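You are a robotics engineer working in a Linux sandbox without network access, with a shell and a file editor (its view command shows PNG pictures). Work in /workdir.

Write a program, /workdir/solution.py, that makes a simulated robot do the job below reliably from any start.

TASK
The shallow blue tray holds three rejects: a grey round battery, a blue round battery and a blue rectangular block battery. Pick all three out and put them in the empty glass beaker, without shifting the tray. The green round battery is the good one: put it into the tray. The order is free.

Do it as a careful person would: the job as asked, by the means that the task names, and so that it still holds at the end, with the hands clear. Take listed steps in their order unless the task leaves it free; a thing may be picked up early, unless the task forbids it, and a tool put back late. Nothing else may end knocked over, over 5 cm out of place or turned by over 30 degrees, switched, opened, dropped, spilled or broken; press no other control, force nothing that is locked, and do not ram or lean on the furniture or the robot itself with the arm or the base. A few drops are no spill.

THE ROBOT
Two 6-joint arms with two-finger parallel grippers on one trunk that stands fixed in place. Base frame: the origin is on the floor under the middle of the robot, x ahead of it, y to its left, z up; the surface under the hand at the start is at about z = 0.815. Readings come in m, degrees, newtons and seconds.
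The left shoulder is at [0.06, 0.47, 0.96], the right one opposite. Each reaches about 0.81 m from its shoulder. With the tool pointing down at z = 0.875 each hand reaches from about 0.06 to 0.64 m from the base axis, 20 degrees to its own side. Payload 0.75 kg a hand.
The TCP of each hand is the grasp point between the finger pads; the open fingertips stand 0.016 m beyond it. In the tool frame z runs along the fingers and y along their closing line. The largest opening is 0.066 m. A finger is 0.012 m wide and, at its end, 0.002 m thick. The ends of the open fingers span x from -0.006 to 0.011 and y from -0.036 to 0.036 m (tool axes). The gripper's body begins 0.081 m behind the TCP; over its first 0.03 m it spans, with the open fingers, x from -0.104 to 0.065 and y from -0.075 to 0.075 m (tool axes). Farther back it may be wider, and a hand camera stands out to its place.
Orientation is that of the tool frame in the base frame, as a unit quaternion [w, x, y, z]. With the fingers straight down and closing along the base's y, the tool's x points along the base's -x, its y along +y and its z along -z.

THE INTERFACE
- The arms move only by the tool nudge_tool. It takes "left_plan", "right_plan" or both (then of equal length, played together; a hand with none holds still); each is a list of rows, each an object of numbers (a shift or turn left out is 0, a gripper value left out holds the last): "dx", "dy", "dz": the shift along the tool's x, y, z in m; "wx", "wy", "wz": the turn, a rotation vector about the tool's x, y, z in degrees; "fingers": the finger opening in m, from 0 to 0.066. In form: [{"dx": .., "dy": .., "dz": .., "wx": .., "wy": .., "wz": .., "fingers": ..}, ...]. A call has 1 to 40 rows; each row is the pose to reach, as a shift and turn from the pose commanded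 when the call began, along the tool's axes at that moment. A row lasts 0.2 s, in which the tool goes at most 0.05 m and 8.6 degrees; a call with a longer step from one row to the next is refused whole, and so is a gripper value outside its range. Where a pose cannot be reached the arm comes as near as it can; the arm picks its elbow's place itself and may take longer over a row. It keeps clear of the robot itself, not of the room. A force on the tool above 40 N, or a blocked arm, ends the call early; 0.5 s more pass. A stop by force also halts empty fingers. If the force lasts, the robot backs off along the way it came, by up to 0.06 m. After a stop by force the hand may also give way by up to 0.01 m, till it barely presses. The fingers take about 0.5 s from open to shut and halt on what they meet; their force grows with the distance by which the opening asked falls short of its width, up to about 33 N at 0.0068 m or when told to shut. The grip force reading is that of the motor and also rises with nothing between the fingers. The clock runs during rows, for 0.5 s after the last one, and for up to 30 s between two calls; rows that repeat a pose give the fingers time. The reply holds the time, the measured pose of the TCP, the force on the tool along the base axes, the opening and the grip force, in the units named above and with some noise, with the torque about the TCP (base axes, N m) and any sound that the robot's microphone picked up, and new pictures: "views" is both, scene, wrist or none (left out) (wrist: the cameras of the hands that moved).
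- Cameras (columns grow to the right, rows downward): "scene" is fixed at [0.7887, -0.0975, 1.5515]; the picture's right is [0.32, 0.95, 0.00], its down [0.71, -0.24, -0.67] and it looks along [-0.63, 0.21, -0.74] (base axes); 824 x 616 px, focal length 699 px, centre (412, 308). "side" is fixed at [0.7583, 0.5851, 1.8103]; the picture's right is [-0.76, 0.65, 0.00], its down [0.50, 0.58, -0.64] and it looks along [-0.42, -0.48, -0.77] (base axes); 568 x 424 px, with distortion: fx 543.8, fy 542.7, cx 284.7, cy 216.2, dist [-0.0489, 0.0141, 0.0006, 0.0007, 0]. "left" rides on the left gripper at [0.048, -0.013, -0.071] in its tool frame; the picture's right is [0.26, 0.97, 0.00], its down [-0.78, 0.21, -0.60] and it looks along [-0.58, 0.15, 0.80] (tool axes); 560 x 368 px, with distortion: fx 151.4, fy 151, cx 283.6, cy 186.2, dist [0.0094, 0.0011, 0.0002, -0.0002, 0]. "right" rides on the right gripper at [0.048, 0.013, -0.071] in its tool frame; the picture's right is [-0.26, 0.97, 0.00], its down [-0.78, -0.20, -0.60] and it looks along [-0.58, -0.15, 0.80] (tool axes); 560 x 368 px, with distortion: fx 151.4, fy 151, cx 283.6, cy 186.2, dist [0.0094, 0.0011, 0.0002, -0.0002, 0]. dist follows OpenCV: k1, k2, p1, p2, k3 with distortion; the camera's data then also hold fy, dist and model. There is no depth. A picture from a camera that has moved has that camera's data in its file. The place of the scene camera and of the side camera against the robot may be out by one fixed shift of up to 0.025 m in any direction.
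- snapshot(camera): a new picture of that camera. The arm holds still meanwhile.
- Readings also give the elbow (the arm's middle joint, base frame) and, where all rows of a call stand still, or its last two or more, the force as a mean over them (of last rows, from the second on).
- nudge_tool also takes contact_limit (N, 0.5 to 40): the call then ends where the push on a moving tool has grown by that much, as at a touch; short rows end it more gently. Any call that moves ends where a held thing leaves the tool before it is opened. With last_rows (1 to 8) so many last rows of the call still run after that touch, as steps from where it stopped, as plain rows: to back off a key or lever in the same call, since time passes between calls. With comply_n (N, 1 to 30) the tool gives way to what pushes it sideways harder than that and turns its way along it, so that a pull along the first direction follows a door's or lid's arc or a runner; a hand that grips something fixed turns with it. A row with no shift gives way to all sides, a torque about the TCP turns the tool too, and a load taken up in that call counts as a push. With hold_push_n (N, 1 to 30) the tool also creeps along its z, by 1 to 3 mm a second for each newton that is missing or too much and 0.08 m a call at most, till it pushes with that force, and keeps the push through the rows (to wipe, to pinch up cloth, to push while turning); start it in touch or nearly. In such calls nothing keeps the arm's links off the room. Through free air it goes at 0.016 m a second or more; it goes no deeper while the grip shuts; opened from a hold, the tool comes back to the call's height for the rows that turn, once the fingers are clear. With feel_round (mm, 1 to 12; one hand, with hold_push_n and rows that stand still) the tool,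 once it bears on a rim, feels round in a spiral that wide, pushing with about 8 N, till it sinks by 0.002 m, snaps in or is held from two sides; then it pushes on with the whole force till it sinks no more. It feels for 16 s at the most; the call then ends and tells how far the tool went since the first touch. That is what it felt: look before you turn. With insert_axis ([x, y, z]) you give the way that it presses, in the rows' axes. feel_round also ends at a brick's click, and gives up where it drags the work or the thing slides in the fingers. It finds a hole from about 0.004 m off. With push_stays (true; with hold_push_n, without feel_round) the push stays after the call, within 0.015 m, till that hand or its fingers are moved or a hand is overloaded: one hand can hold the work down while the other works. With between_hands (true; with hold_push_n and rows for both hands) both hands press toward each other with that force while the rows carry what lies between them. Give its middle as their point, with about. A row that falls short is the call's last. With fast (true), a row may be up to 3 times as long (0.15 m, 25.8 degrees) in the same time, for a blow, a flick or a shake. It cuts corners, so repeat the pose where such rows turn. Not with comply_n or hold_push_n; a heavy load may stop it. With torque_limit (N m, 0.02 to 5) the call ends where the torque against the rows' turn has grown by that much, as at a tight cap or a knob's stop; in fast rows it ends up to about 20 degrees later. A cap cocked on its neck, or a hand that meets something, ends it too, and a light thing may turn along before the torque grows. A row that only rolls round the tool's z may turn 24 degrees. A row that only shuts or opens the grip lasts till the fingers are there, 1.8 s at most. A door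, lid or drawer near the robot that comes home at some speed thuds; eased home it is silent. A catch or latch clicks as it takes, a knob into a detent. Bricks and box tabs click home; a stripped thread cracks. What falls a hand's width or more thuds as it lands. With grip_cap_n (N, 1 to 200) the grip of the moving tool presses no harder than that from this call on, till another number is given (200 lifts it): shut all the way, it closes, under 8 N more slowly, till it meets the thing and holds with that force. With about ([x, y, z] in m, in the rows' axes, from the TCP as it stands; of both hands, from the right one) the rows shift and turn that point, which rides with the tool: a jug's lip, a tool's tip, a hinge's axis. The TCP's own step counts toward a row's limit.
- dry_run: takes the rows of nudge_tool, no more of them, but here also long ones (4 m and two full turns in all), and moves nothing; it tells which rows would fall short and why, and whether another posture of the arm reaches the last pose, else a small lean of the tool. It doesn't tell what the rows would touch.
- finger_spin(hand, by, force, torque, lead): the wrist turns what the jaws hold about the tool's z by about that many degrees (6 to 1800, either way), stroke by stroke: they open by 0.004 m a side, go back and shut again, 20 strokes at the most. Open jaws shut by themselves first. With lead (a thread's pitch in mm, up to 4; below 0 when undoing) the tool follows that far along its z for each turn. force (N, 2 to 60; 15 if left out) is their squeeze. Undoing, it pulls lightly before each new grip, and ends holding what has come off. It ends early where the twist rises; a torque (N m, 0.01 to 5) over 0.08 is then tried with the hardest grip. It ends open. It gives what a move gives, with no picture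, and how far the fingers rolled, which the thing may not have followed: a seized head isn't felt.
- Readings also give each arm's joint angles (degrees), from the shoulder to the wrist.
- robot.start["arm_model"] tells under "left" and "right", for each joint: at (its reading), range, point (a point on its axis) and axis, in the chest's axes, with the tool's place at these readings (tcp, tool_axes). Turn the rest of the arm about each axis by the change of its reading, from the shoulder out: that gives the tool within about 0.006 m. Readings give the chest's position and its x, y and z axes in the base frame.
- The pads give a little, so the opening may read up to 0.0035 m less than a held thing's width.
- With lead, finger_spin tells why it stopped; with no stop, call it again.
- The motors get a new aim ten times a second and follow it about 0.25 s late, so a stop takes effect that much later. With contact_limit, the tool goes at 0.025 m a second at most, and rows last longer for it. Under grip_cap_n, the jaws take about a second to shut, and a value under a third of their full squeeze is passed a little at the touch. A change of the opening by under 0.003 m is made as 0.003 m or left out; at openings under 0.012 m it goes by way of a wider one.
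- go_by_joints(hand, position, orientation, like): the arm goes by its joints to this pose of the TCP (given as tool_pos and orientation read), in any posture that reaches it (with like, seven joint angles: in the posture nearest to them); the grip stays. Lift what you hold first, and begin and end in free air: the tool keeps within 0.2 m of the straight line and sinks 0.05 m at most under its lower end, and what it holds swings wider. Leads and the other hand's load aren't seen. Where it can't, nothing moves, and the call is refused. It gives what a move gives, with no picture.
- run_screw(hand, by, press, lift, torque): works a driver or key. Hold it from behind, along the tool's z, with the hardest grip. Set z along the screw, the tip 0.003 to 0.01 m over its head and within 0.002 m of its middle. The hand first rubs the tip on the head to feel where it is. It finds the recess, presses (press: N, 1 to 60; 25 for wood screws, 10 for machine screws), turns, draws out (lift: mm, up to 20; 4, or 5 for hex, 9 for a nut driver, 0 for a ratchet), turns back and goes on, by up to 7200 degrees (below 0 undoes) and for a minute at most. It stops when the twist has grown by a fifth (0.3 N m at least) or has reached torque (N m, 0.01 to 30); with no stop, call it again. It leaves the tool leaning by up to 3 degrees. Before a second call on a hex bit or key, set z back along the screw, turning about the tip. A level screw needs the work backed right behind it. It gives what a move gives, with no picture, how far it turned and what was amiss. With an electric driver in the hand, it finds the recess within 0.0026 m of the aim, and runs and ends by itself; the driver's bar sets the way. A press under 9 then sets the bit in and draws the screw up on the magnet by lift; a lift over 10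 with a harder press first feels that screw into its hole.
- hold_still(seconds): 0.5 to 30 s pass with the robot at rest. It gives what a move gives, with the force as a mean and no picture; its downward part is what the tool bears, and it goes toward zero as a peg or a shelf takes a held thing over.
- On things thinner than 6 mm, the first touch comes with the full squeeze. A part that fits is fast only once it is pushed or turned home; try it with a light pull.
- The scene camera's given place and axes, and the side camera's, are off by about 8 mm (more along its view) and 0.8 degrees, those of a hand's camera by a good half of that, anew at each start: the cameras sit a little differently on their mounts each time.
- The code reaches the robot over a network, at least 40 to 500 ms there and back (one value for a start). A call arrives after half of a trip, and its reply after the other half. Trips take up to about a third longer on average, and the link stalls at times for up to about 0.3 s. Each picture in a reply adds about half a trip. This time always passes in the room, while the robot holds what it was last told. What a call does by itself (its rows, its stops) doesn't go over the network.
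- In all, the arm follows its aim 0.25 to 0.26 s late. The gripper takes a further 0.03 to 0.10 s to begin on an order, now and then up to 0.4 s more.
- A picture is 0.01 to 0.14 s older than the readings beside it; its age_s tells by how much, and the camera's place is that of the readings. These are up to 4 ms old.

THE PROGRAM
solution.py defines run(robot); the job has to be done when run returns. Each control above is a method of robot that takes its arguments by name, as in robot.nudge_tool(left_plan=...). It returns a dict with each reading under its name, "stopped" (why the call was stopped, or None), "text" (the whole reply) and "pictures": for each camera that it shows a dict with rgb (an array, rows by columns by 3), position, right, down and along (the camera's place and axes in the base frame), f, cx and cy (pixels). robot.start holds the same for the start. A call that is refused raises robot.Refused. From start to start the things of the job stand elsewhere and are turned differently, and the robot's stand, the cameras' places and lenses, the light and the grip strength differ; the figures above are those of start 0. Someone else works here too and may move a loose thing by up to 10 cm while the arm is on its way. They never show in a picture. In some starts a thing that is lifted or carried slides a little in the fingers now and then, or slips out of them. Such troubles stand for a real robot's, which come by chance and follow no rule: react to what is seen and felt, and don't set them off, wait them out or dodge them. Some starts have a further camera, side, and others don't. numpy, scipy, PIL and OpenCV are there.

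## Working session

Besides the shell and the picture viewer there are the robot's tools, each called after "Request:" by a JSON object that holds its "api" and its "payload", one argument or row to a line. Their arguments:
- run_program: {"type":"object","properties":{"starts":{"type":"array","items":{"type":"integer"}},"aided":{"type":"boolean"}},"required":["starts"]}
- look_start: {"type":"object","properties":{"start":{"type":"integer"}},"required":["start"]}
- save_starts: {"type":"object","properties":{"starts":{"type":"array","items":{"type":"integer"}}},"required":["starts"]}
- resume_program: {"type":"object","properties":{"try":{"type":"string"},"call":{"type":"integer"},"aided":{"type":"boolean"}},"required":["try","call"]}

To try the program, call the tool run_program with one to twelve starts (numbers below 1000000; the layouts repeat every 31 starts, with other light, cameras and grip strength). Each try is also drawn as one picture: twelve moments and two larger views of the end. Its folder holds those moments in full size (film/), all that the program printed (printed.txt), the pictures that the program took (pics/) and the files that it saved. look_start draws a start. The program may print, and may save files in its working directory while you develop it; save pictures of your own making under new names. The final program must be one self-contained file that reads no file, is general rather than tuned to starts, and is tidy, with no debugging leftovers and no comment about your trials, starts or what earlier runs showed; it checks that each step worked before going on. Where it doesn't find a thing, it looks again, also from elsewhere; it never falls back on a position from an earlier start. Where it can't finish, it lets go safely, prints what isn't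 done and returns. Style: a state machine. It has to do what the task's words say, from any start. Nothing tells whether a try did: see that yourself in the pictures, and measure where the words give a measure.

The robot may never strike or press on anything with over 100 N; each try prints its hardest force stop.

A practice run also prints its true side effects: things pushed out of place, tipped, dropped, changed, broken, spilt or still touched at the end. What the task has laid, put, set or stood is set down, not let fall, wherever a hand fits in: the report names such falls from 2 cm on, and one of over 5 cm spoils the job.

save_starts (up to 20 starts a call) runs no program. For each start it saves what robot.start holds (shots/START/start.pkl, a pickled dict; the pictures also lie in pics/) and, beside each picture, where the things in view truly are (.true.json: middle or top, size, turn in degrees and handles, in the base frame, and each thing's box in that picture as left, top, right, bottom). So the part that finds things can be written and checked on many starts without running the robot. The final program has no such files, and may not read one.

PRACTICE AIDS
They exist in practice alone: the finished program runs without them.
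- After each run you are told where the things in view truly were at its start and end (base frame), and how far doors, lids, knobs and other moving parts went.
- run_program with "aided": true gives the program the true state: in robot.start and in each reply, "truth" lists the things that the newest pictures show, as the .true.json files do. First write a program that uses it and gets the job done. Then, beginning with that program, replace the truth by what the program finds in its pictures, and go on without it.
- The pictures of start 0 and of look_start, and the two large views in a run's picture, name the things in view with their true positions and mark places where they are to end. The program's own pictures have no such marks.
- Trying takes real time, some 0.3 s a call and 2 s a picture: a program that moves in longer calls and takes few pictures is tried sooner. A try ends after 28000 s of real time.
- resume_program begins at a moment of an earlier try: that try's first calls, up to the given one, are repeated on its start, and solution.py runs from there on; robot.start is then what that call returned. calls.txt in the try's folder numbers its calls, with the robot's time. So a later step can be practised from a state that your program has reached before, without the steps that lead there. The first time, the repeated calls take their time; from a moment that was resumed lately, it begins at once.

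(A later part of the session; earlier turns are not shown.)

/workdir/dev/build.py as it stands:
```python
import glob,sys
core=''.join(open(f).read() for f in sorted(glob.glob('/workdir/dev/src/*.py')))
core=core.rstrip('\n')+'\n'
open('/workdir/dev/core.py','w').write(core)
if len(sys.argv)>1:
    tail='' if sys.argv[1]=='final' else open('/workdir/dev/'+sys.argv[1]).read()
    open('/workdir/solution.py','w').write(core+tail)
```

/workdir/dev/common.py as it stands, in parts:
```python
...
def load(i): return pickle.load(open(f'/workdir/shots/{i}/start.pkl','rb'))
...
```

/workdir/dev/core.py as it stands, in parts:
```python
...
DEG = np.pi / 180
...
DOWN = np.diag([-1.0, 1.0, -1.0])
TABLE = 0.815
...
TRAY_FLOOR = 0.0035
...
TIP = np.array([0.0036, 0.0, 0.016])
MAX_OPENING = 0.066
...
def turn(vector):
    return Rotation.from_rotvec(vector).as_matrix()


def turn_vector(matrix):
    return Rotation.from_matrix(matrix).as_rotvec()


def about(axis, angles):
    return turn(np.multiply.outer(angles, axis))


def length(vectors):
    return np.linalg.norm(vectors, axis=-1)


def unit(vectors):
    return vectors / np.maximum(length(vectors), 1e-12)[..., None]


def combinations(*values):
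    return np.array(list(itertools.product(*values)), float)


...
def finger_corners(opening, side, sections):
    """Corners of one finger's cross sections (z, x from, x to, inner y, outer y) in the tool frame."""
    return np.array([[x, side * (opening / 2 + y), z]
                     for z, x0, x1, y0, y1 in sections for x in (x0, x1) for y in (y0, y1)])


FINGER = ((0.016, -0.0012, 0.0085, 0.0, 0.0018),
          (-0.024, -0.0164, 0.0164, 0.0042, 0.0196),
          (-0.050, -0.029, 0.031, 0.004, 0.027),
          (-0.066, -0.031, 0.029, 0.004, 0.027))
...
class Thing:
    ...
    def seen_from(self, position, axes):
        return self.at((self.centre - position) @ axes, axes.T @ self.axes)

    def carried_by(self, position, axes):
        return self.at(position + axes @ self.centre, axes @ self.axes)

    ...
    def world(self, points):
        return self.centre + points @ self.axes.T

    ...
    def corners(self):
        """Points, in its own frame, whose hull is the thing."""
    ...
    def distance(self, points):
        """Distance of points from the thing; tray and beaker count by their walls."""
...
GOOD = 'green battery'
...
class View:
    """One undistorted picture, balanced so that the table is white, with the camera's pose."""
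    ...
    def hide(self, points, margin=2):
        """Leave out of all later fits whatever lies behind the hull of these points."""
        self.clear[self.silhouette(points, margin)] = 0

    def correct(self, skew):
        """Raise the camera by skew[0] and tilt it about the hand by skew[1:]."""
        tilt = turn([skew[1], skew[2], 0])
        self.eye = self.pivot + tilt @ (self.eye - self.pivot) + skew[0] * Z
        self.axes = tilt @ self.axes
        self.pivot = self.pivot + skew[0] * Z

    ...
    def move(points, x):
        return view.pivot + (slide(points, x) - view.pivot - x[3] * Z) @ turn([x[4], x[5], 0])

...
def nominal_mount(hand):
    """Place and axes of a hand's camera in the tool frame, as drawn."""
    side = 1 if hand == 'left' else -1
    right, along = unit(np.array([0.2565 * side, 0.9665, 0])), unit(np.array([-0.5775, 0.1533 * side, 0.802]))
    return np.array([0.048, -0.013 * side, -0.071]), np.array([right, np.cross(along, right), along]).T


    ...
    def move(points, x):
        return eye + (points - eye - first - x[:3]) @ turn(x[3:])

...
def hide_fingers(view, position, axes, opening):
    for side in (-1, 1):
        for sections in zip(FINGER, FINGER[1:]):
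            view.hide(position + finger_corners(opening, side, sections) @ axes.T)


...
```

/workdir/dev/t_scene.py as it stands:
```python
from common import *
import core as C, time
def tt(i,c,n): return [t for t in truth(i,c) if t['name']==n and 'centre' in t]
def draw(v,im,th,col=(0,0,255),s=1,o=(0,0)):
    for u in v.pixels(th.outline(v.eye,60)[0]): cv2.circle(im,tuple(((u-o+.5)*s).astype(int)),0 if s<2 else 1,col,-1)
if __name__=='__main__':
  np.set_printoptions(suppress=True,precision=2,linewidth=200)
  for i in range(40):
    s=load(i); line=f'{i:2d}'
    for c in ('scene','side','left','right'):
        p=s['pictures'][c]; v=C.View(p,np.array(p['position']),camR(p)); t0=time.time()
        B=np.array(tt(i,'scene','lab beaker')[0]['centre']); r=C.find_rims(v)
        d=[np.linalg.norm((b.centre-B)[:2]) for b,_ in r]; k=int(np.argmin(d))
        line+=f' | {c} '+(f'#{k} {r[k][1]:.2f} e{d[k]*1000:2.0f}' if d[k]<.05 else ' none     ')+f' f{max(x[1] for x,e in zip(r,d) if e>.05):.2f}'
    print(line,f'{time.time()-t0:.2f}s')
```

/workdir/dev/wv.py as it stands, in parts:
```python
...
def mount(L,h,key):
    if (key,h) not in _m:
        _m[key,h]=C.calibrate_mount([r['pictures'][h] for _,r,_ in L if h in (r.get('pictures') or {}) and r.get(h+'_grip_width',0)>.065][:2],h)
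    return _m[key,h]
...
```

View /workdir/out/a.jpg

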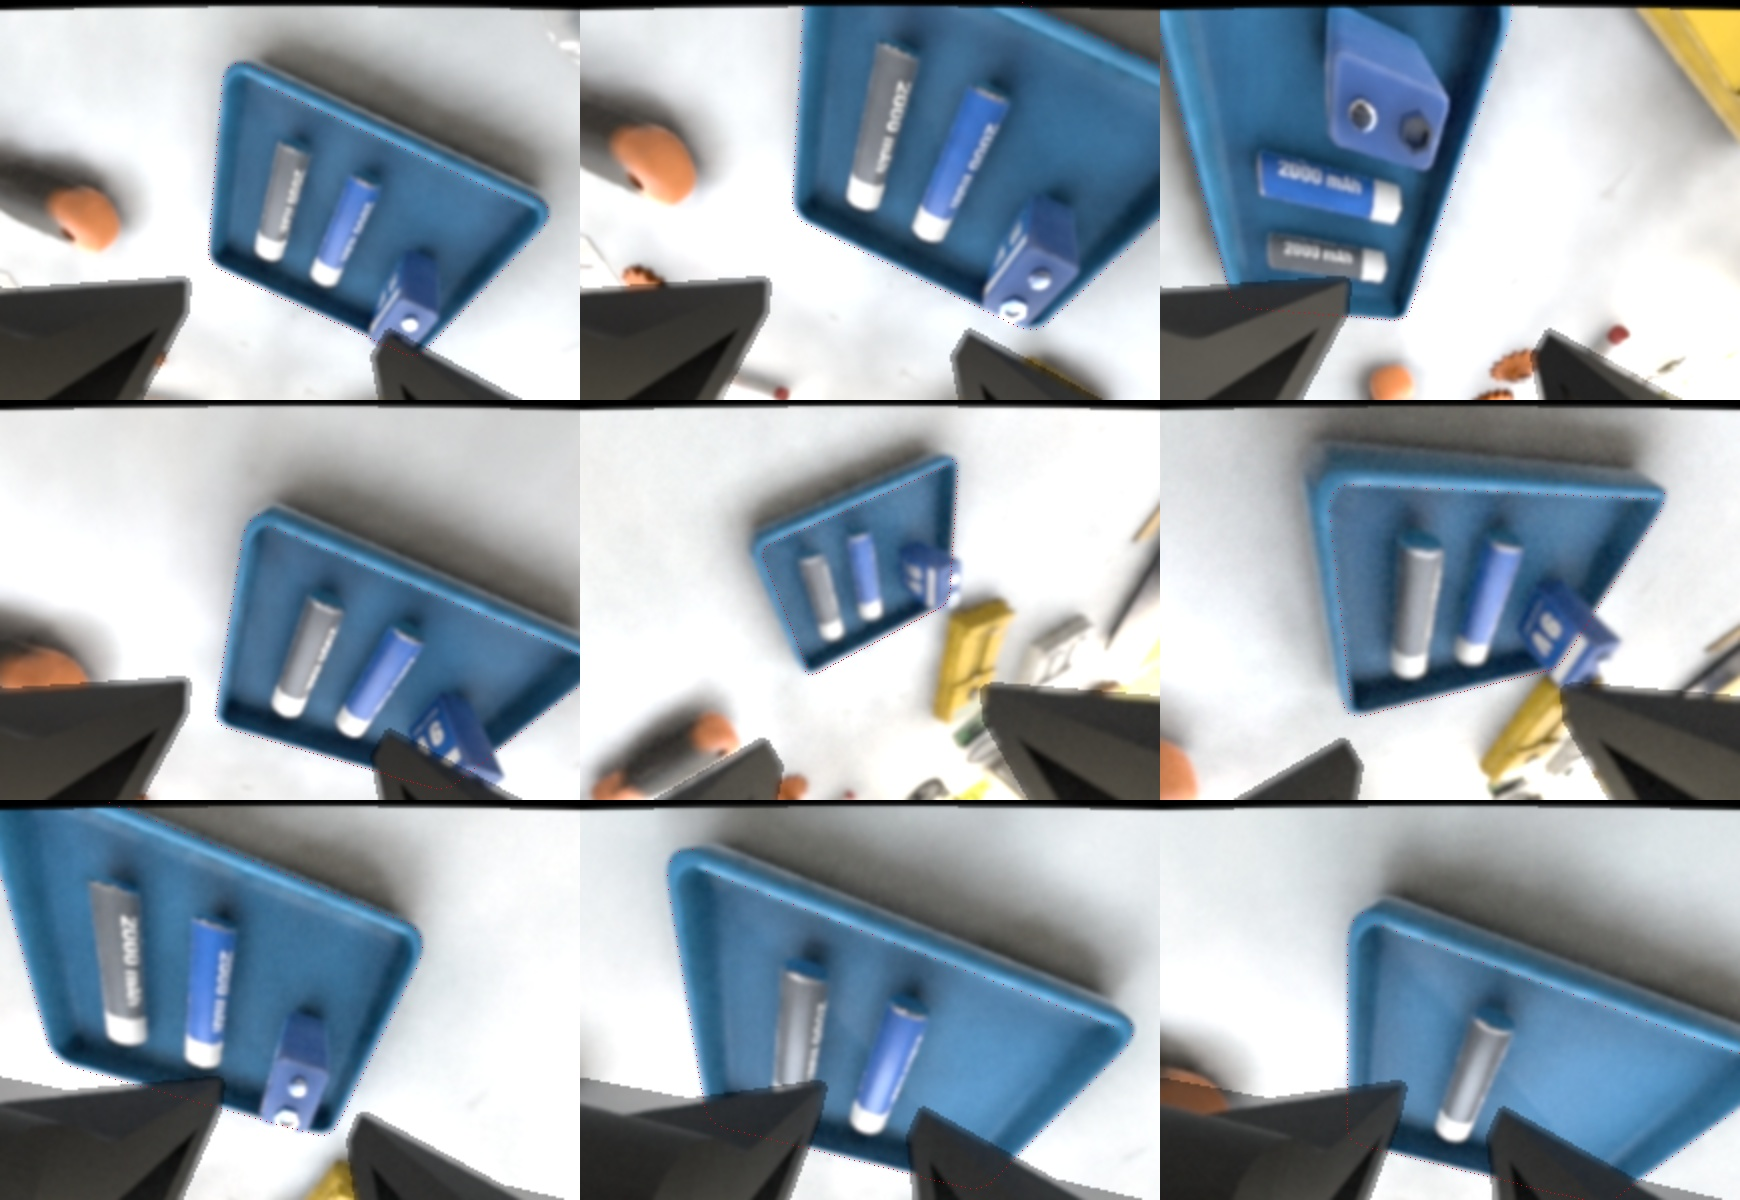

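```bash
cd /workdir/dev
cat > src/d_arm.py <<'E'
# ---------------------------------------------------------------- the arms

SHOULDER, ELBOW = 1, 2
STRETCH = 0.592
CRUISE = TABLE + 0.165
JOINT_LOW = np.array([-170, -95, 10, -110, 15, -165]) * DEG
JOINT_HIGH = np.array([170, 66, 170, 110, 120, 165]) * DEG
FIRST_LAG = np.array([[-0.12, -2.2, -0.8, -0.15, -0.18, -0.2], [0.12, -0.4, -0.15, 0.12, 0.18, 0.15]]) * DEG
GRIP_FORCE = 18


class Interrupted(Exception):
    """A move ended before its last row."""


class Arm:
    """One arm. Poses are those of the real hand: the readings, corrected by what its camera has shown.

    A joint stops short of its aim by friction and sag. That lag is kept for either way of turning,
    measured anew after each move and added to the next aim.
    """

    def __init__(self, robot, name):
        self.robot, self.name = robot, name
        model, chest = robot.start['arm_model'][name], np.array(robot.start['chest position'])
        points = np.array(model['point'])
        upper = points[3] - points[1]
        self.base = chest + points[1]
        self.upper, self.fore, self.hand = length(np.array([upper, points[5] - points[3], model['tcp'] - points[5]]))
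        self.crook = np.arctan2(upper @ np.cross(model['axis'][1], Z), upper[2]) - model['at'][1] * DEG
        self.mount = nominal_mount(name)
        self.skew = np.zeros(3)
        self.lag = FIRST_LAG.copy()
        self.rising = np.zeros(6, int)
        self.held = None
        self.parked = False
        self.note(robot.start)
        self.aim = self.q.copy()

    def forward(self, q):
        upper, fore = q[1] + self.crook, q[1] + q[2]
        wrist = (self.upper * np.array([np.sin(upper), 0, np.cos(upper)])
                 + self.fore * np.array([np.sin(fore), 0, np.cos(fore)]))
        waist = about(Z, q[0])
        axes = waist @ about(Y, fore) @ Rotation.from_euler('ZYZ', q[3:]).as_matrix()
        return self.base + waist @ wrist + self.hand * axes[:, 2], axes

    def inverse(self, position, axes):
        wrist = position - self.hand * axes[..., 2] - self.base
        span = length(wrist)
        waist = np.arctan2(wrist[..., 1], wrist[..., 0])
        polar = np.arccos(wrist[..., 2] / span)
        excess = self.upper ** 2 - self.fore ** 2
        shoulder = polar - np.arccos(np.clip((span ** 2 + excess) / (2 * self.upper * span), -1, 1)) - self.crook
        fore = polar + np.arccos(np.clip((span ** 2 - excess) / (2 * self.fore * span), -1, 1))
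        rest = about(Y, -fore) @ about(Z, -waist) @ axes
        return np.stack([waist, shoulder, fore - shoulder, np.arctan2(rest[..., 1, 2], rest[..., 0, 2]),
                         np.arccos(np.clip(rest[..., 2, 2], -1, 1)), np.arctan2(rest[..., 2, 1], -rest[..., 2, 0])], -1)

    @property
    def tilt(self):
        return turn([self.skew[1], self.skew[2], 0])

    def pose(self, q=None):
        position, axes = self.forward(self.q if q is None else q)
        return position + self.skew[0] * Z, self.tilt @ axes

    def joints(self, position, axes):
        return self.inverse(position - self.skew[0] * Z, self.tilt.T @ axes)

    def to_wrist(self, position, axes):
        return position - self.skew[0] * Z - self.hand * axes[..., 2] @ self.tilt - self.base

    def within_reach(self, position, axes):
        """The position, drawn level toward the shoulder as far as it takes to reach it."""
        wrist = self.to_wrist(position, axes)
        level = wrist * [1, 1, 0]
        beyond = length(level) - np.sqrt(np.maximum(STRETCH ** 2 - wrist[..., 2] ** 2, 0))
        return position - unit(level) * np.maximum(beyond, 0)[..., None]

    def strain(self, position, axes):
        """A cost for poses near the end of the reach or of a joint's range; infinite beyond."""
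        q, span = self.joints(position, axes), length(self.to_wrist(position, axes))
        room = np.minimum(q - JOINT_LOW, JOINT_HIGH - q)
        cost = (np.maximum(span - 0.57, 0) / 0.012) ** 2 + np.sum(np.maximum(1 - room[..., 3:] / (20 * DEG), 0) ** 2, -1)
        return np.where((span < STRETCH - 0.002) & (room.min(-1) > 0), cost + (q[..., 5] / (150 * DEG)) ** 2, np.inf)

    def with_fixed_elbow(self, q, position, axes):
        """Joints near q that put the fingertips where that pose has them; the tool may lean a little."""
        free = [0, 1, 3, 4, 5]

        def miss(joints):
            at, turned = self.pose(joints)
            return np.r_[position + axes @ TIP - at - turned @ TIP, 0.005 * turn_vector(axes @ turned.T)]

        q = q.copy()
        for _ in range(4):
            error = miss(q)
            slopes = np.stack([(error - miss(q + 1e-5 * np.eye(6)[k])) / 1e-5 for k in free], 1)
            q[free] += np.linalg.lstsq(slopes, error, rcond=None)[0]
        return q

    def note(self, reply):
        w, x, y, z = reply[self.name + '_orientation']
        self.q = self.inverse(np.array(reply[self.name + '_tool_pos']), Rotation.from_quat([x, y, z, w]).as_matrix())
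        self.opening = reply[self.name + '_grip_width']
        self.reply = reply

    def send(self, aims, **options):
        """Play aims, given as joint angles, as rows of nudge_tool."""
        fingers = {'fingers': float(options.pop('fingers'))} if 'fingers' in options else {}
        self.parked = False
        for first in range(0, len(aims), 40):
            start, start_axes = self.forward(self.aim)
            rows = []
            for aim in aims[first:first + 40]:
                position, axes = self.forward(aim)
                values = np.r_[(position - start) @ start_axes, turn_vector(start_axes.T @ axes) / DEG]
                rows.append(dict(zip(('dx', 'dy', 'dz', 'wx', 'wy', 'wz'), map(float, values)), **fingers))
            self.note(self.robot.nudge_tool(**{self.name + '_plan': rows}, **options))
            self.aim = aim
            if self.reply['stopped']:
                raise Interrupted(self.reply['stopped'])

    def follow(self, path, **options):
        """Bring the joints themselves along the path, and come to rest."""
        aims, aim, last = [], self.aim, self.q
        for q in path:
            moves = np.abs(q - last) > 0.03 * DEG
            self.rising = np.where(moves, q > last, self.rising)
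            last = np.where(moves, q, last)
            following = np.where(moves, q + self.lag[self.rising, range(6)], aim)
            count = self.rows_between(aim, following, 0.045, 8 * DEG)
            aims += list(np.linspace(aim, following, count + 1)[1:])
            aim = following
        self.send(aims + [aim] * 2, **options)
        self.lag[self.rising, range(6)] = self.aim - self.q

    def rows_between(self, a, b, shift, angle):
        (start, start_axes), (end, end_axes) = self.forward(a), self.forward(b)
        turned = max(length(turn_vector(start_axes.T @ end_axes)), np.abs(b - a).max() / 2)
        return int(max(length(end - start) / shift, turned / angle)) + 1

    def column(self, q):
        """Joints on the way from q straight up to cruising height."""
        position, axes = self.pose(q)
        rise = CRUISE - (position + axes @ TIP)[2]
        steps = np.linspace(0, rise, int(rise / 0.02) + 2) if rise > 0.003 else [0]
        return [self.joints(self.within_reach(position + step * Z, axes), axes) for step in steps]

    def crossing(self, a, b):
        """Joints on a straight way from a to b that starts and ends softly."""
        start, end = self.pose(a)[0], self.pose(b)[0]
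        path = []
        for phase in np.linspace(0, np.pi, self.rows_between(a, b, 0.022, 4.5 * DEG) + 2)[1:]:
            share = (1 - np.cos(phase)) / 2
            axes = self.pose(a + share * (b - a))[1]
            path.append(self.joints(self.within_reach(start + share * (end - start), axes), axes))
        return path

    def travel(self, position, axes, **options):
        """Go up, across above everything of the job, and down to the pose."""
        up, down = self.column(self.q), self.column(self.joints(self.within_reach(position, axes), axes))[::-1]
        self.follow(up[1:] + self.crossing(up[-1], down[0]) + down[1:], **options)

    def creep(self, position, axes, **options):
        """A short, exact move. The elbow keeps still, so that its play stays out of it."""
        goal = self.with_fixed_elbow(self.q, position, axes)
        self.follow(np.linspace(self.q, goal, self.rows_between(self.q, goal, 0.005, 2 * DEG) + 1)[1:], **options)

    def lift_off(self):
        """Start upward by the shoulder alone, so that nothing is dragged while its friction turns round."""
        first, aim = self.q[SHOULDER], self.aim.copy()
        aim[SHOULDER] = min(aim[SHOULDER], first + 0.8 * self.lag[0, SHOULDER])
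        for _ in range(6):
            aim = aim - 0.7 * DEG * np.eye(6)[SHOULDER]
            self.send(list(np.linspace(self.aim, aim, 4)[1:]))
            if self.q[SHOULDER] < first - 0.4 * DEG:
                break
        self.rising[SHOULDER] = 0
        self.lag[0, SHOULDER] = self.aim[SHOULDER] - self.q[SHOULDER]

    def set_fingers(self, opening, rows=4):
        self.send([self.aim] * rows, fingers=np.clip(opening, 0, MAX_OPENING), grip_cap_n=GRIP_FORCE)

    def look(self):
        """The view of the hand's camera, without what the fingers hide."""
        picture = (self.reply.get('pictures') or {}).get(self.name) or self.picture()
        position, axes = self.pose()
        view = View(picture, position + axes @ self.mount[0], axes @ self.mount[1], position)
        hide_fingers(view, position, axes, self.opening)
        return view

    def picture(self):
        return self.robot.snapshot(camera=self.name)['pictures'][self.name]

    def adjust(self, view, skew):
        view.correct(skew)
        self.skew = self.skew + skew

    @property
    def rest_place(self):
        return np.array([0.28, 0.9 * self.base[1], TABLE + 0.27])

    def park(self):
        if not self.parked:
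            self.travel(self.rest_place, DOWN)
            self.parked = True

    def regain(self):
        """Get clear of the table and give the arm a known aim, when its aim is not known."""
        position, axes = self.pose()
        if position[2] < CRUISE:
            lifted = self.within_reach(np.r_[position[:2], CRUISE + 0.04], axes)
            rows = [dict(zip(('dx', 'dy', 'dz'), map(float, share * (lifted - position) @ axes)))
                    for share in np.linspace(0, 1, 11)[1:]]
            self.note(self.robot.nudge_tool(**{self.name + '_plan': rows}))
            position, axes = self.pose()
        q = self.joints(self.within_reach(position + 0.03 * Z, axes), axes)
        position, axes = self.forward(q)
        x, y, z, w = Rotation.from_matrix(axes).as_quat().tolist()
        self.note(self.robot.go_by_joints(hand=self.name, position=position.tolist(), orientation=[w, x, y, z]))
        self.aim = q
        self.rising = (self.aim - self.q > self.lag.mean(0)).astype(int)


E
cat > src/e_plan.py <<'E'
# ---------------------------------------------------------------- choosing poses

BODY = (((-0.039, -0.075, -0.112), (0.030, 0.075, -0.076)),
        ((0.030, -0.026, -0.100), (0.066, 0.026, -0.072)),
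        ((-0.105, -0.027, -0.145), (-0.039, 0.027, -0.100)),
        ((-0.030, -0.030, -0.230), (0.030, 0.030, -0.112)))
TRAY_CLEARANCE = 0.0022
DEEPEST_PINCH = 0.020


@dataclass
class Plan:
    arm: Arm
    position: np.ndarray
    axes: np.ndarray
    opening: float
    cost: float


def tool_axes(heading, pitch, roll):
    """Tool down and closing across the heading, its tip swung along the heading, then rolled about it."""
    return about(Z, heading) @ about(X, roll) @ about(Y, -pitch) @ DOWN


def box_skin(low, high):
    ticks = [np.linspace(a, b, int((b - a) / 0.02) + 2) for a, b in zip(low, high)]
    points = combinations(*ticks)
    return points[(np.isclose(points, low) | np.isclose(points, high)).any(1)]


BODY_POINTS = np.vstack([box_skin(*box) for box in BODY])


def finger_points(opening):
    heights = 0.016 - np.array([0, 3, 6, 10, 14, 18, 22, 27, 33, 40, 48, 57, 66, 82]) / 1000
    table = np.array(FINGER)[::-1]
    sections = np.array([np.interp(heights, table[:, 0], column) for column in table.T]).T
    return np.vstack([finger_corners(opening, side, sections) for side in (-1, 1)])


def tip_corners(opening):
    return np.vstack([finger_corners(opening, side, FINGER[:1]) for side in (-1, 1)])


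def lowest(points, axes):
    """How high above the TCP the lowest of these points of the tool is."""
    return (axes[..., 2, :] @ points.T).min(-1)


def crowding(gap, wanted):
    """A cost for a gap narrower than wanted; infinite where hardly any is left."""
    return np.where(gap < 0.25 * wanted, np.inf, 10 * np.maximum(1 - gap / wanted, 0) ** 2)


def best_plan(arm, positions, axes, costs, opening, things, held=None, into=None):
    """The cheapest pose that the arm can come down to from cruising height without touching the things."""
    costs = costs + arm.strain(positions, axes)
    order = np.argsort(costs)[:np.isfinite(costs).sum()]
    slim = finger_points(opening)
    if held is not None:
        slim = np.vstack([slim, held.world(held.corners())])
    points = np.vstack([slim, BODY_POINTS])
    best = None
    for first in range(0, len(order), 32):
        batch = order[first:first + 32]
        if best is not None and costs[batch[0]] >= best.cost:
            break
        turned = points @ axes[batch].transpose(0, 2, 1)
        cloud = np.stack([arm.within_reach(positions[batch] + rise * Z, axes[batch])[:, None] + turned
                          for rise in (0, 0.04, 0.08)], 1)
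        total = costs[batch] + crowding(cloud[:, 0, len(slim):, 2].min(1) - TABLE, 0.05)
        for thing in things:
            if thing.shape == 'beaker' and thing is not into:
                total += crowding(thing.distance(cloud).min((1, 2)), 0.025)
            elif length(thing.centre - positions[batch[0]]) < 0.2:
                wanted = 0.009 if thing is into else 0.004
                total += crowding(thing.distance(cloud[:, 0]).min(1), wanted)
        k = total.argmin()
        if total[k] < (np.inf if best is None else best.cost):
            best = Plan(arm, positions[batch[k]], axes[batch[k]], opening, total[k])
    return best


def pinches(battery):
    """Headings along which the battery can be pinched, each with its width."""
    if battery.shape == 'cell':
        across = [(np.cross(Z, battery.axes[:, 0]), battery.half[1])]
    else:
        across = [(axis, half) for axis, half in zip(battery.axes.T, battery.half) if abs(axis[2]) < 0.5 and half < 0.015]
    return [(np.arctan2(-side * axis[0], side * axis[1]), 2 * half) for axis, half in across for side in (1, -1)]


def grasp_position(battery, axes, opening):
    """Where the TCP goes so that the pads meet the battery's middle, or its upper part if it is tall."""
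    in_tray = battery.bottom > TABLE + TRAY_FLOOR / 2
    low = max(battery.bottom + TRAY_CLEARANCE * in_tray, battery.top - DEEPEST_PINCH)
    height = low - lowest(tip_corners(opening), axes)
    tip = axes @ TIP
    back = (max(battery.centre[2], low + 0.008 * (battery.shape == 'block')) - height - tip[..., 2]) / axes[..., 2, 2]
    position = battery.centre - tip - axes[..., 2] * back[..., None]
    position[..., 2] = height
    return position


def plan_grasp(arm, battery, pitch, things):
    round_one = battery.shape == 'cell'
    options = combinations(np.arange(-15, 16, 5), np.arange(-15, 16, 7.5))
    costs = np.sum((options / ([8, 10] if round_one else [5, 7])) ** 2, 1) + (pitch / (28 * DEG)) ** 2
    roll, twist = options.T * DEG
    plans = []
    for heading, width in pinches(battery):
        opening = width + (0.013 if round_one else 0.020)
        axes = tool_axes(heading + twist, pitch, roll)
        plans.append(best_plan(arm, grasp_position(battery, axes, opening), axes, costs + 50 * width, opening, things))
    return cheapest(plans)


def cheapest(plans):
    return min(filter(None, plans), key=lambda plan: plan.cost, default=None)


def as_held(battery, position, axes):
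    """The battery in the tool frame once the fingers, closing at that pose, have squared and centred it."""
    held = battery.seen_from(position, axes)
    if held.shape == 'cell':
        along = unit(held.axes[:, 0] * [1, 0, 1])
        squared = np.array([along, Y, np.cross(along, Y)]).T
    else:
        across = held.axes[:, np.abs(held.axes[1]).argmax()]
        squared = turn(np.cross(across * np.sign(across[1]), Y)) @ held.axes
    return held.at(held.centre * [1, 0, 1], squared)


def width_of(held):
    return 2 * np.abs(held.axes[1]) @ held.half


def plan_drop(arm, held, beaker, things):
    """A pose that holds the battery as deep in the beaker as there is room for."""
    heading, pitch, roll, depth = combinations(np.arange(0, 360, 20) * DEG, np.arange(-40, 41, 10) * DEG,
                                               np.arange(-30, 31, 10) * DEG, [0.028, 0.022, 0.016, 0.010, 0.004]).T
    axes = tool_axes(heading, pitch, roll)
    positions = np.r_[beaker.centre[:2], beaker.top] - depth[:, None] * Z - axes @ held.centre
    turned = arm.joints(positions, axes)[:, 5] - arm.q[5]
    costs = ((pitch / (35 * DEG)) ** 2 + (roll / (20 * DEG)) ** 2 + ((0.028 - depth) / 0.014) ** 2
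             + (turned / (150 * DEG)) ** 2)
    return best_plan(arm, positions, axes, costs, width_of(held) + 0.006, things, held, beaker)


def set_down_position(held, axes, spot):
    """Where the TCP goes so that battery and fingertips end just above the spot."""
    points = np.vstack([tip_corners(width_of(held) + 0.006), held.world(held.corners())])
    position = spot - axes @ held.centre
    position[..., 2] = spot[..., 2] + TRAY_CLEARANCE - lowest(points, axes)
    return position


def plan_set_down(arm, held, spots, spot_costs, things, into=None):
    """A pose that lays the battery level on one of the spots."""
    along = held.axes[:, 0] if held.shape == 'cell' else held.axes[:, np.abs(held.axes[0]).argmax()]
    heading, slant, roll, index = combinations(np.arange(0, 360, 15) * DEG, np.array([-8, 0, 8]) * DEG,
                                               np.arange(-16, 17, 8) * DEG, range(len(spots))).T
    index = index.astype(int)
    axes = tool_axes(heading, np.arctan(-along[2] / along[0]) + slant, roll)
    costs = (slant / (5 * DEG)) ** 2 + (roll / (10 * DEG)) ** 2 + spot_costs[index]
    return best_plan(arm, set_down_position(held, axes, spots[index]), axes, costs, width_of(held) + 0.006,
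                     things, held, into)


def plan_delivery(arm, held, world):
    things = [thing for name, thing in world.items() if name != held.name]
    if held.name != GOOD:
        return plan_drop(arm, held, world['beaker'], things)
    tray = world['tray']
    spots = combinations([-0.008, 0, 0.008], [-0.03, -0.015, 0, 0.015, 0.03], [TRAY_FLOOR - tray.half[2]])
    return plan_set_down(arm, held, tray.world(spots), (length(spots[:, :2]) / 0.03) ** 2, things, tray)


def plan_move(arms, battery, world, deliver=plan_delivery):
    """The best grasp of the battery from which it can also be delivered; its cost covers both."""
    things = [thing for thing in world.values() if thing is not battery]
    grasps = [plan_grasp(arm, battery, pitch, things) for arm in arms for pitch in np.arange(-48, 49, 6) * DEG]
    best = None
    for grasp in sorted(filter(None, grasps), key=lambda plan: plan.cost):
        if best is not None and grasp.cost >= best.cost:
            break
        delivery = deliver(grasp.arm, as_held(battery, grasp.position, grasp.axes), world)
        if delivery is not None:
            best = cheapest([best, replace(grasp, cost=grasp.cost + delivery.cost)])
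    return best


def plan_look(arms, point, distance):
    """A pose, at cruising height or above, with the point in the free part of the hand's picture."""
    heading, pitch, roll = combinations(np.arange(-90, 91, 15) * DEG, np.arange(-20, 61, 10) * DEG,
                                        np.arange(-20, 21, 10) * DEG).T
    axes = tool_axes(heading, pitch, roll)
    sight = axes @ unit(np.array([-0.1, 0, 1]))
    eyes = point - sight * np.maximum(distance, (CRUISE + 0.09 - point[2]) / -sight[:, 2])[:, None]
    costs = (np.arccos(-sight[:, 2]) / (20 * DEG)) ** 2 + (roll / (20 * DEG)) ** 2
    return cheapest(best_plan(arm, eyes - axes @ arm.mount[0], axes, costs + 0.3 * arm.parked, MAX_OPENING, [])
                    for arm in arms)


E
python build.py
cat > t_plan.py <<'E'
from t_scene import *
np.set_printoptions(suppress=True,precision=0,linewidth=200,floatmode='fixed')
M=C.MODELS
class R: pass
def setup(i):
    r=R(); r.start=load(i); arms=[C.Arm(r,h) for h in('left','right')]
    T=np.array(tt(i,'scene','battery tray')[0]['centre']); B=np.array(tt(i,'scene','lab beaker')[0]['centre'])
    G=max(tt(i,'scene','rechargeable battery'),key=lambda g:np.linalg.norm(g['centre']-T)); I=np.eye(3)
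    w={'tray':M['tray'].at(T,I),'beaker':M['beaker'].at(np.r_[B[:2],.8625],I),'block battery':M['block battery'].at(np.r_[T[:2]+[.009,.037],.841],I),
     'blue battery':M['blue battery'].at(np.r_[T[:2]+[0,-.002],.8255],I),'grey battery':M['grey battery'].at(np.r_[T[:2]+[0,-.034],.8255],I),
     'green battery':M['green battery'].at(np.r_[G['centre'][:2],.822],C.about(C.Z,np.radians(G['yaw'])))}
    return arms,w
def desc(p):
    if p is None: return 'NONE        '
    A=p.axes; roll=np.degrees(np.arcsin(A[2,1])); pitch=np.degrees(np.arctan2(-A[2,0],-A[2,2]))
    return f'{p.arm.name[0]}{pitch:3.0f}/{roll:3.0f} c{p.cost:4.1f}'
if __name__=='__main__':
  for i in (map(int,sys.argv[1:]) if len(sys.argv)>1 else range(31)):
    arms,w=setup(i); t0=time.time(); line=f'{i:2d}'
    if i==0: print([(a.upper*1000,a.fore*1000,a.hand*1000,np.degrees(a.crook),np.degrees(a.q),(a.pose()[0]-a.reply[a.name+'_tool_pos'])*1000) for a in arms],len(C.BODY_POINTS))
    for n in ('block battery','blue battery','grey battery','green battery'):
        p=C.plan_move(arms,w[n],w); line+=' | '+desc(p)
        if p:
            h=C.as_held(w[n],p.position,p.axes); d=C.plan_delivery(p.arm,h,w); line+=' >'+desc(d)[1:8]
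            if n!=C.GOOD and n[2]!='e': line+=f' d{(w["beaker"].top-h.carried_by(d.position,d.axes).centre[2])*1000:2.0f}'
        del w[n]
    print(line,f'{time.time()-t0:.0f}s',desc(C.plan_look(arms,w['tray'].centre,.2))[:8],desc(C.plan_look(arms,w['beaker'].centre+[0,0,.047],.2))[:8])
E
python t_plan.py
```

```text
[(np.float64(305.82396897561836), np.float64(300.04736292792177), np.float64(199.71374514539554), np.float64(11.226711166139234), array([-49.,   1.,  82.,   0.,  98., -49.]), array([ 0., -0.,  0.])), (np.float64(305.89968944083614), np.float64(299.9627310183717), np.float64(199.71514714713052), np.float64(11.225186875058267), array([ 61.,  19.,  58.,  -0., 104.,  61.]), array([ 0., -0.,  0.]))] 346
 0 | l -0/  0 c 1.7 > -0/  0 d16 | l -0/  0 c 2.8 > -0/  0 d16 | l 12/  0 c 2.8 > -0/  0 | l-30/  5 c 3.9 >-30/  0 3s l-10/  0 l -0/  0
 1 | r 18/  0 c 2.1 > 10/  0 d22 | r -0/  0 c 2.1 > -0/  0 d16 | r -0/  0 c 2.1 > -0/  0 | r -6/  0 c 1.2 > -6/  0 3s r-10/  0 r -0/  0
 2 | l 48/  5 c11.2 > 20/  0 d16 | l 42/  0 c11.9 > -0/  0 d16 | r 42/ -5 c11.8 > 40/  0 | r 36/  0 c 4.4 > 36/  0 1s r-20/ 20 l-10/  0
 3 | r 18/  0 c 2.1 > 10/  0 d22 | r -0/  0 c 2.1 > -0/  0 d16 | r -0/  0 c 2.1 > -0/  0 | r  6/  0 c 0.8 >  6/  0 2s r-10/  0 r -0/  0
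 4 | r 30/  0 c 2.8 > 10/  0 d22 | r 18/  0 c 2.5 > -0/  0 d16 | r  6/  0 c 2.1 > -0/  0 | r 12/  0 c 1.3 > 12/  0 2s r-10/ 10 r -0/  0
 5 | l -0/  0 c 1.8 > -0/  0 d16 | l  6/  0 c 2.1 > -0/  0 d16 | l 12/  0 c 2.3 > -0/  0 | l 30/ -5 c 2.9 > 30/  0 3s l-10/  0 l-10/  0
 6 | l 12/  0 c 2.2 > -0/  0 d16 | l 18/  0 c 2.5 > -0/  0 d16 | l 24/  0 c 2.9 > -0/  0 | l 12/  0 c 0.9 > 12/  0 3s l-10/-10 l -0/  0
 7 | l 12/  0 c 2.0 > -0/  0 d16 | l 18/  0 c 2.5 > -0/  0 d16 | l 24/  0 c 2.9 > -0/  0 | r 30/  0 c 2.7 > 30/  0 2s l-10/-10 l -0/  0
 8 | l -0/  0 c 1.8 > -0/  0 d16 | l  6/  0 c 2.1 > -0/  0 d16 | l 12/  0 c 2.2 > -0/  0 | l  6/  0 c 0.8 >  6/  0 3s l-10/  0 l -0/  0
 9 | l 36/  0 c 3.5 > 10/  0 d22 | r 36/  5 c 4.5 > -0/  0 d16 | r 30/  0 c 3.4 > -0/  0 | r 30/  0 c 2.4 > 30/  0 1s r-20/ 10 r-10/  0
10 | r 24/ -5 c 4.1 > 10/  0 d16 | r  6/  5 c 3.1 > 10/  0 d16 | r  6/  0 c 2.2 > 10/  0 | r 12/  0 c 1.0 > 12/  0 3s r-10/ 10 r-10/  0
11 | l 12/  0 c 1.9 > -0/  0 d16 | l 18/  0 c 2.5 > -0/  0 d16 | l 24/  0 c 2.7 > -0/  0 | l  6/ 10 c 7.4 >  5/  8 2s l-10/-10 l -0/  0
12 | l 24/  0 c 2.3 > 10/  0 d22 | l 30/  0 c 3.3 > -0/  0 d16 | r 18/  0 c 2.7 > 10/  0 | r 18/  0 c 1.4 > 18/  0 1s l-10/-10 l -0/  0
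13 | l 18/ -5 c 4.0 > 10/  0 d22 | l -6/ 15 c 8.7 > 10/  0 d16 | r -6/-10 c 6.3 > -0/  0 | r-30/  0 c 3.3 >-30/  8 3s r-10/ 10 r-10/  0
14 | r 30/  0 c 2.8 > 10/  0 d22 | r 18/  0 c 2.6 > 10/  0 d16 | r  6/  0 c 2.2 > 10/  0 | r 12/  0 c 1.1 > 12/  0 2s r-10/ 10 l -0/  0
15 | r 18/  0 c 2.1 > 10/  0 d22 | r -0/  0 c 2.1 > -0/  0 d16 | r -0/  0 c 2.0 > -0/  0 | r -0/  0 c 0.9 > -0/  0 2s r-10/  0 r -0/  0
16 | l -0/  0 c 1.8 > -0/  0 d16 | l  6/  0 c 2.1 > -0/  0 d16 | l 12/  0 c 2.3 > -0/  0 | l 24/  0 c 1.4 > 24/  0 2s l-10/  0 l -0/  0
17 | l 18/ -5 c 2.9 > 10/  0 d22 | r 12/ 10 c 5.9 > 10/  0 d16 | r 12/  5 c 2.9 > 10/  0 | r 18/  0 c 1.9 > 18/  0 2s r-10/ 10 l-10/  0
18 | l 12/  0 c 2.0 > 10/  0 d22 | l 12/ -5 c 2.8 > 10/  0 d16 | l 12/-10 c 4.7 > -0/  0 | r-30/  0 c 3.7 >-30/  0 2s l-10/-10 l-10/  0
19 | l 12/  0 c 2.0 > 10/  0 d22 | l 18/  0 c 2.6 > 10/  0 d16 | l 24/  0 c 3.1 > 10/  0 | l  6/ 10 c 4.7 >  5/  0 2s l-10/-10 r -0/  0
20 | l 12/  0 c 2.0 > -0/  0 d16 | l 12/ -5 c 2.6 > -0/  0 d16 | l 24/  0 c 2.9 > -0/  0 | l 12/  0 c 0.9 > 12/  0 2s l-10/-10 l -0/  0
21 | r 30/  0 c 2.8 > 10/  0 d22 | r 18/  0 c 2.5 > -0/  0 d16 | r  6/  0 c 2.1 > -0/  0 | r 12/  0 c 1.8 > 12/  0 2s r-10/ 10 r -0/  0
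22 | l 24/  0 c 2.3 > 10/  0 d22 | l 30/  0 c 3.3 > -0/  0 d16 | r 18/  0 c 3.5 > 10/  0 | l 18/  0 c 1.4 > 18/  0 3s r-10/ 10 l -0/  0
23 | l 12/  0 c 2.0 > -0/  0 d16 | l 18/  0 c 2.5 > -0/  0 d16 | l 24/  0 c 2.9 > -0/  0 | r 30/  0 c 2.5 > 30/  0 2s l-10/-10 l -0/  0
24 | l 36/  0 c 3.5 > 10/  0 d22 | l 36/ -5 c 4.5 > -0/  0 d16 | r 30/  0 c 5.0 > 20/  0 | r 30/  0 c 2.5 > 30/  0 1s r-20/ 10 l -0/  0
25 | l 12/  0 c 1.9 > -0/  0 d16 | l 18/  0 c 2.5 > -0/  0 d16 | l 24/  0 c 2.7 > -0/  0 | l 36/  5 c 5.6 > 35/  0 1s l-10/-10 l-10/  0
26 | r 36/  0 c 7.6 > 10/  0 d22 | r -6/-15 c 9.8 > -0/  0 d22 | r -6/-10 c 6.7 > -0/  0 | r 24/  0 c 5.5 > 24/  0 3s r-10/ 10 r-10/  0
27 | l 24/  0 c 2.2 > 10/  0 d22 | l 30/  0 c 3.0 > -0/  0 d16 | l 30/ -5 c 3.9 > -0/  0 | r 36/  0 c 4.1 > 36/  0 1s l-10/-10 l -0/  0
28 | l 30/ -5 c 3.7 > 10/  0 d22 | l 30/-10 c 6.2 > -0/  0 d22 | r 30/  0 c 4.2 > 10/  0 | r 30/ 15 c 7.8 > 28/  0 1s l-20/-10 l-10/  0
29 | l 12/  0 c 2.0 > -0/  0 d16 | l 18/  0 c 2.5 > -0/  0 d16 | l 24/  0 c 2.9 > -0/  0 | r 30/  0 c 2.3 > 30/  0 2s l-10/-10 l-10/  0
30 | l 12/  0 c 1.9 > -0/  0 d16 | l 18/  0 c 2.5 > -0/  0 d16 | l 24/  0 c 2.7 > -0/  0 | r 36/  0 c10.7 > 44/  8 1s l-10/-10 l -0/  0
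```

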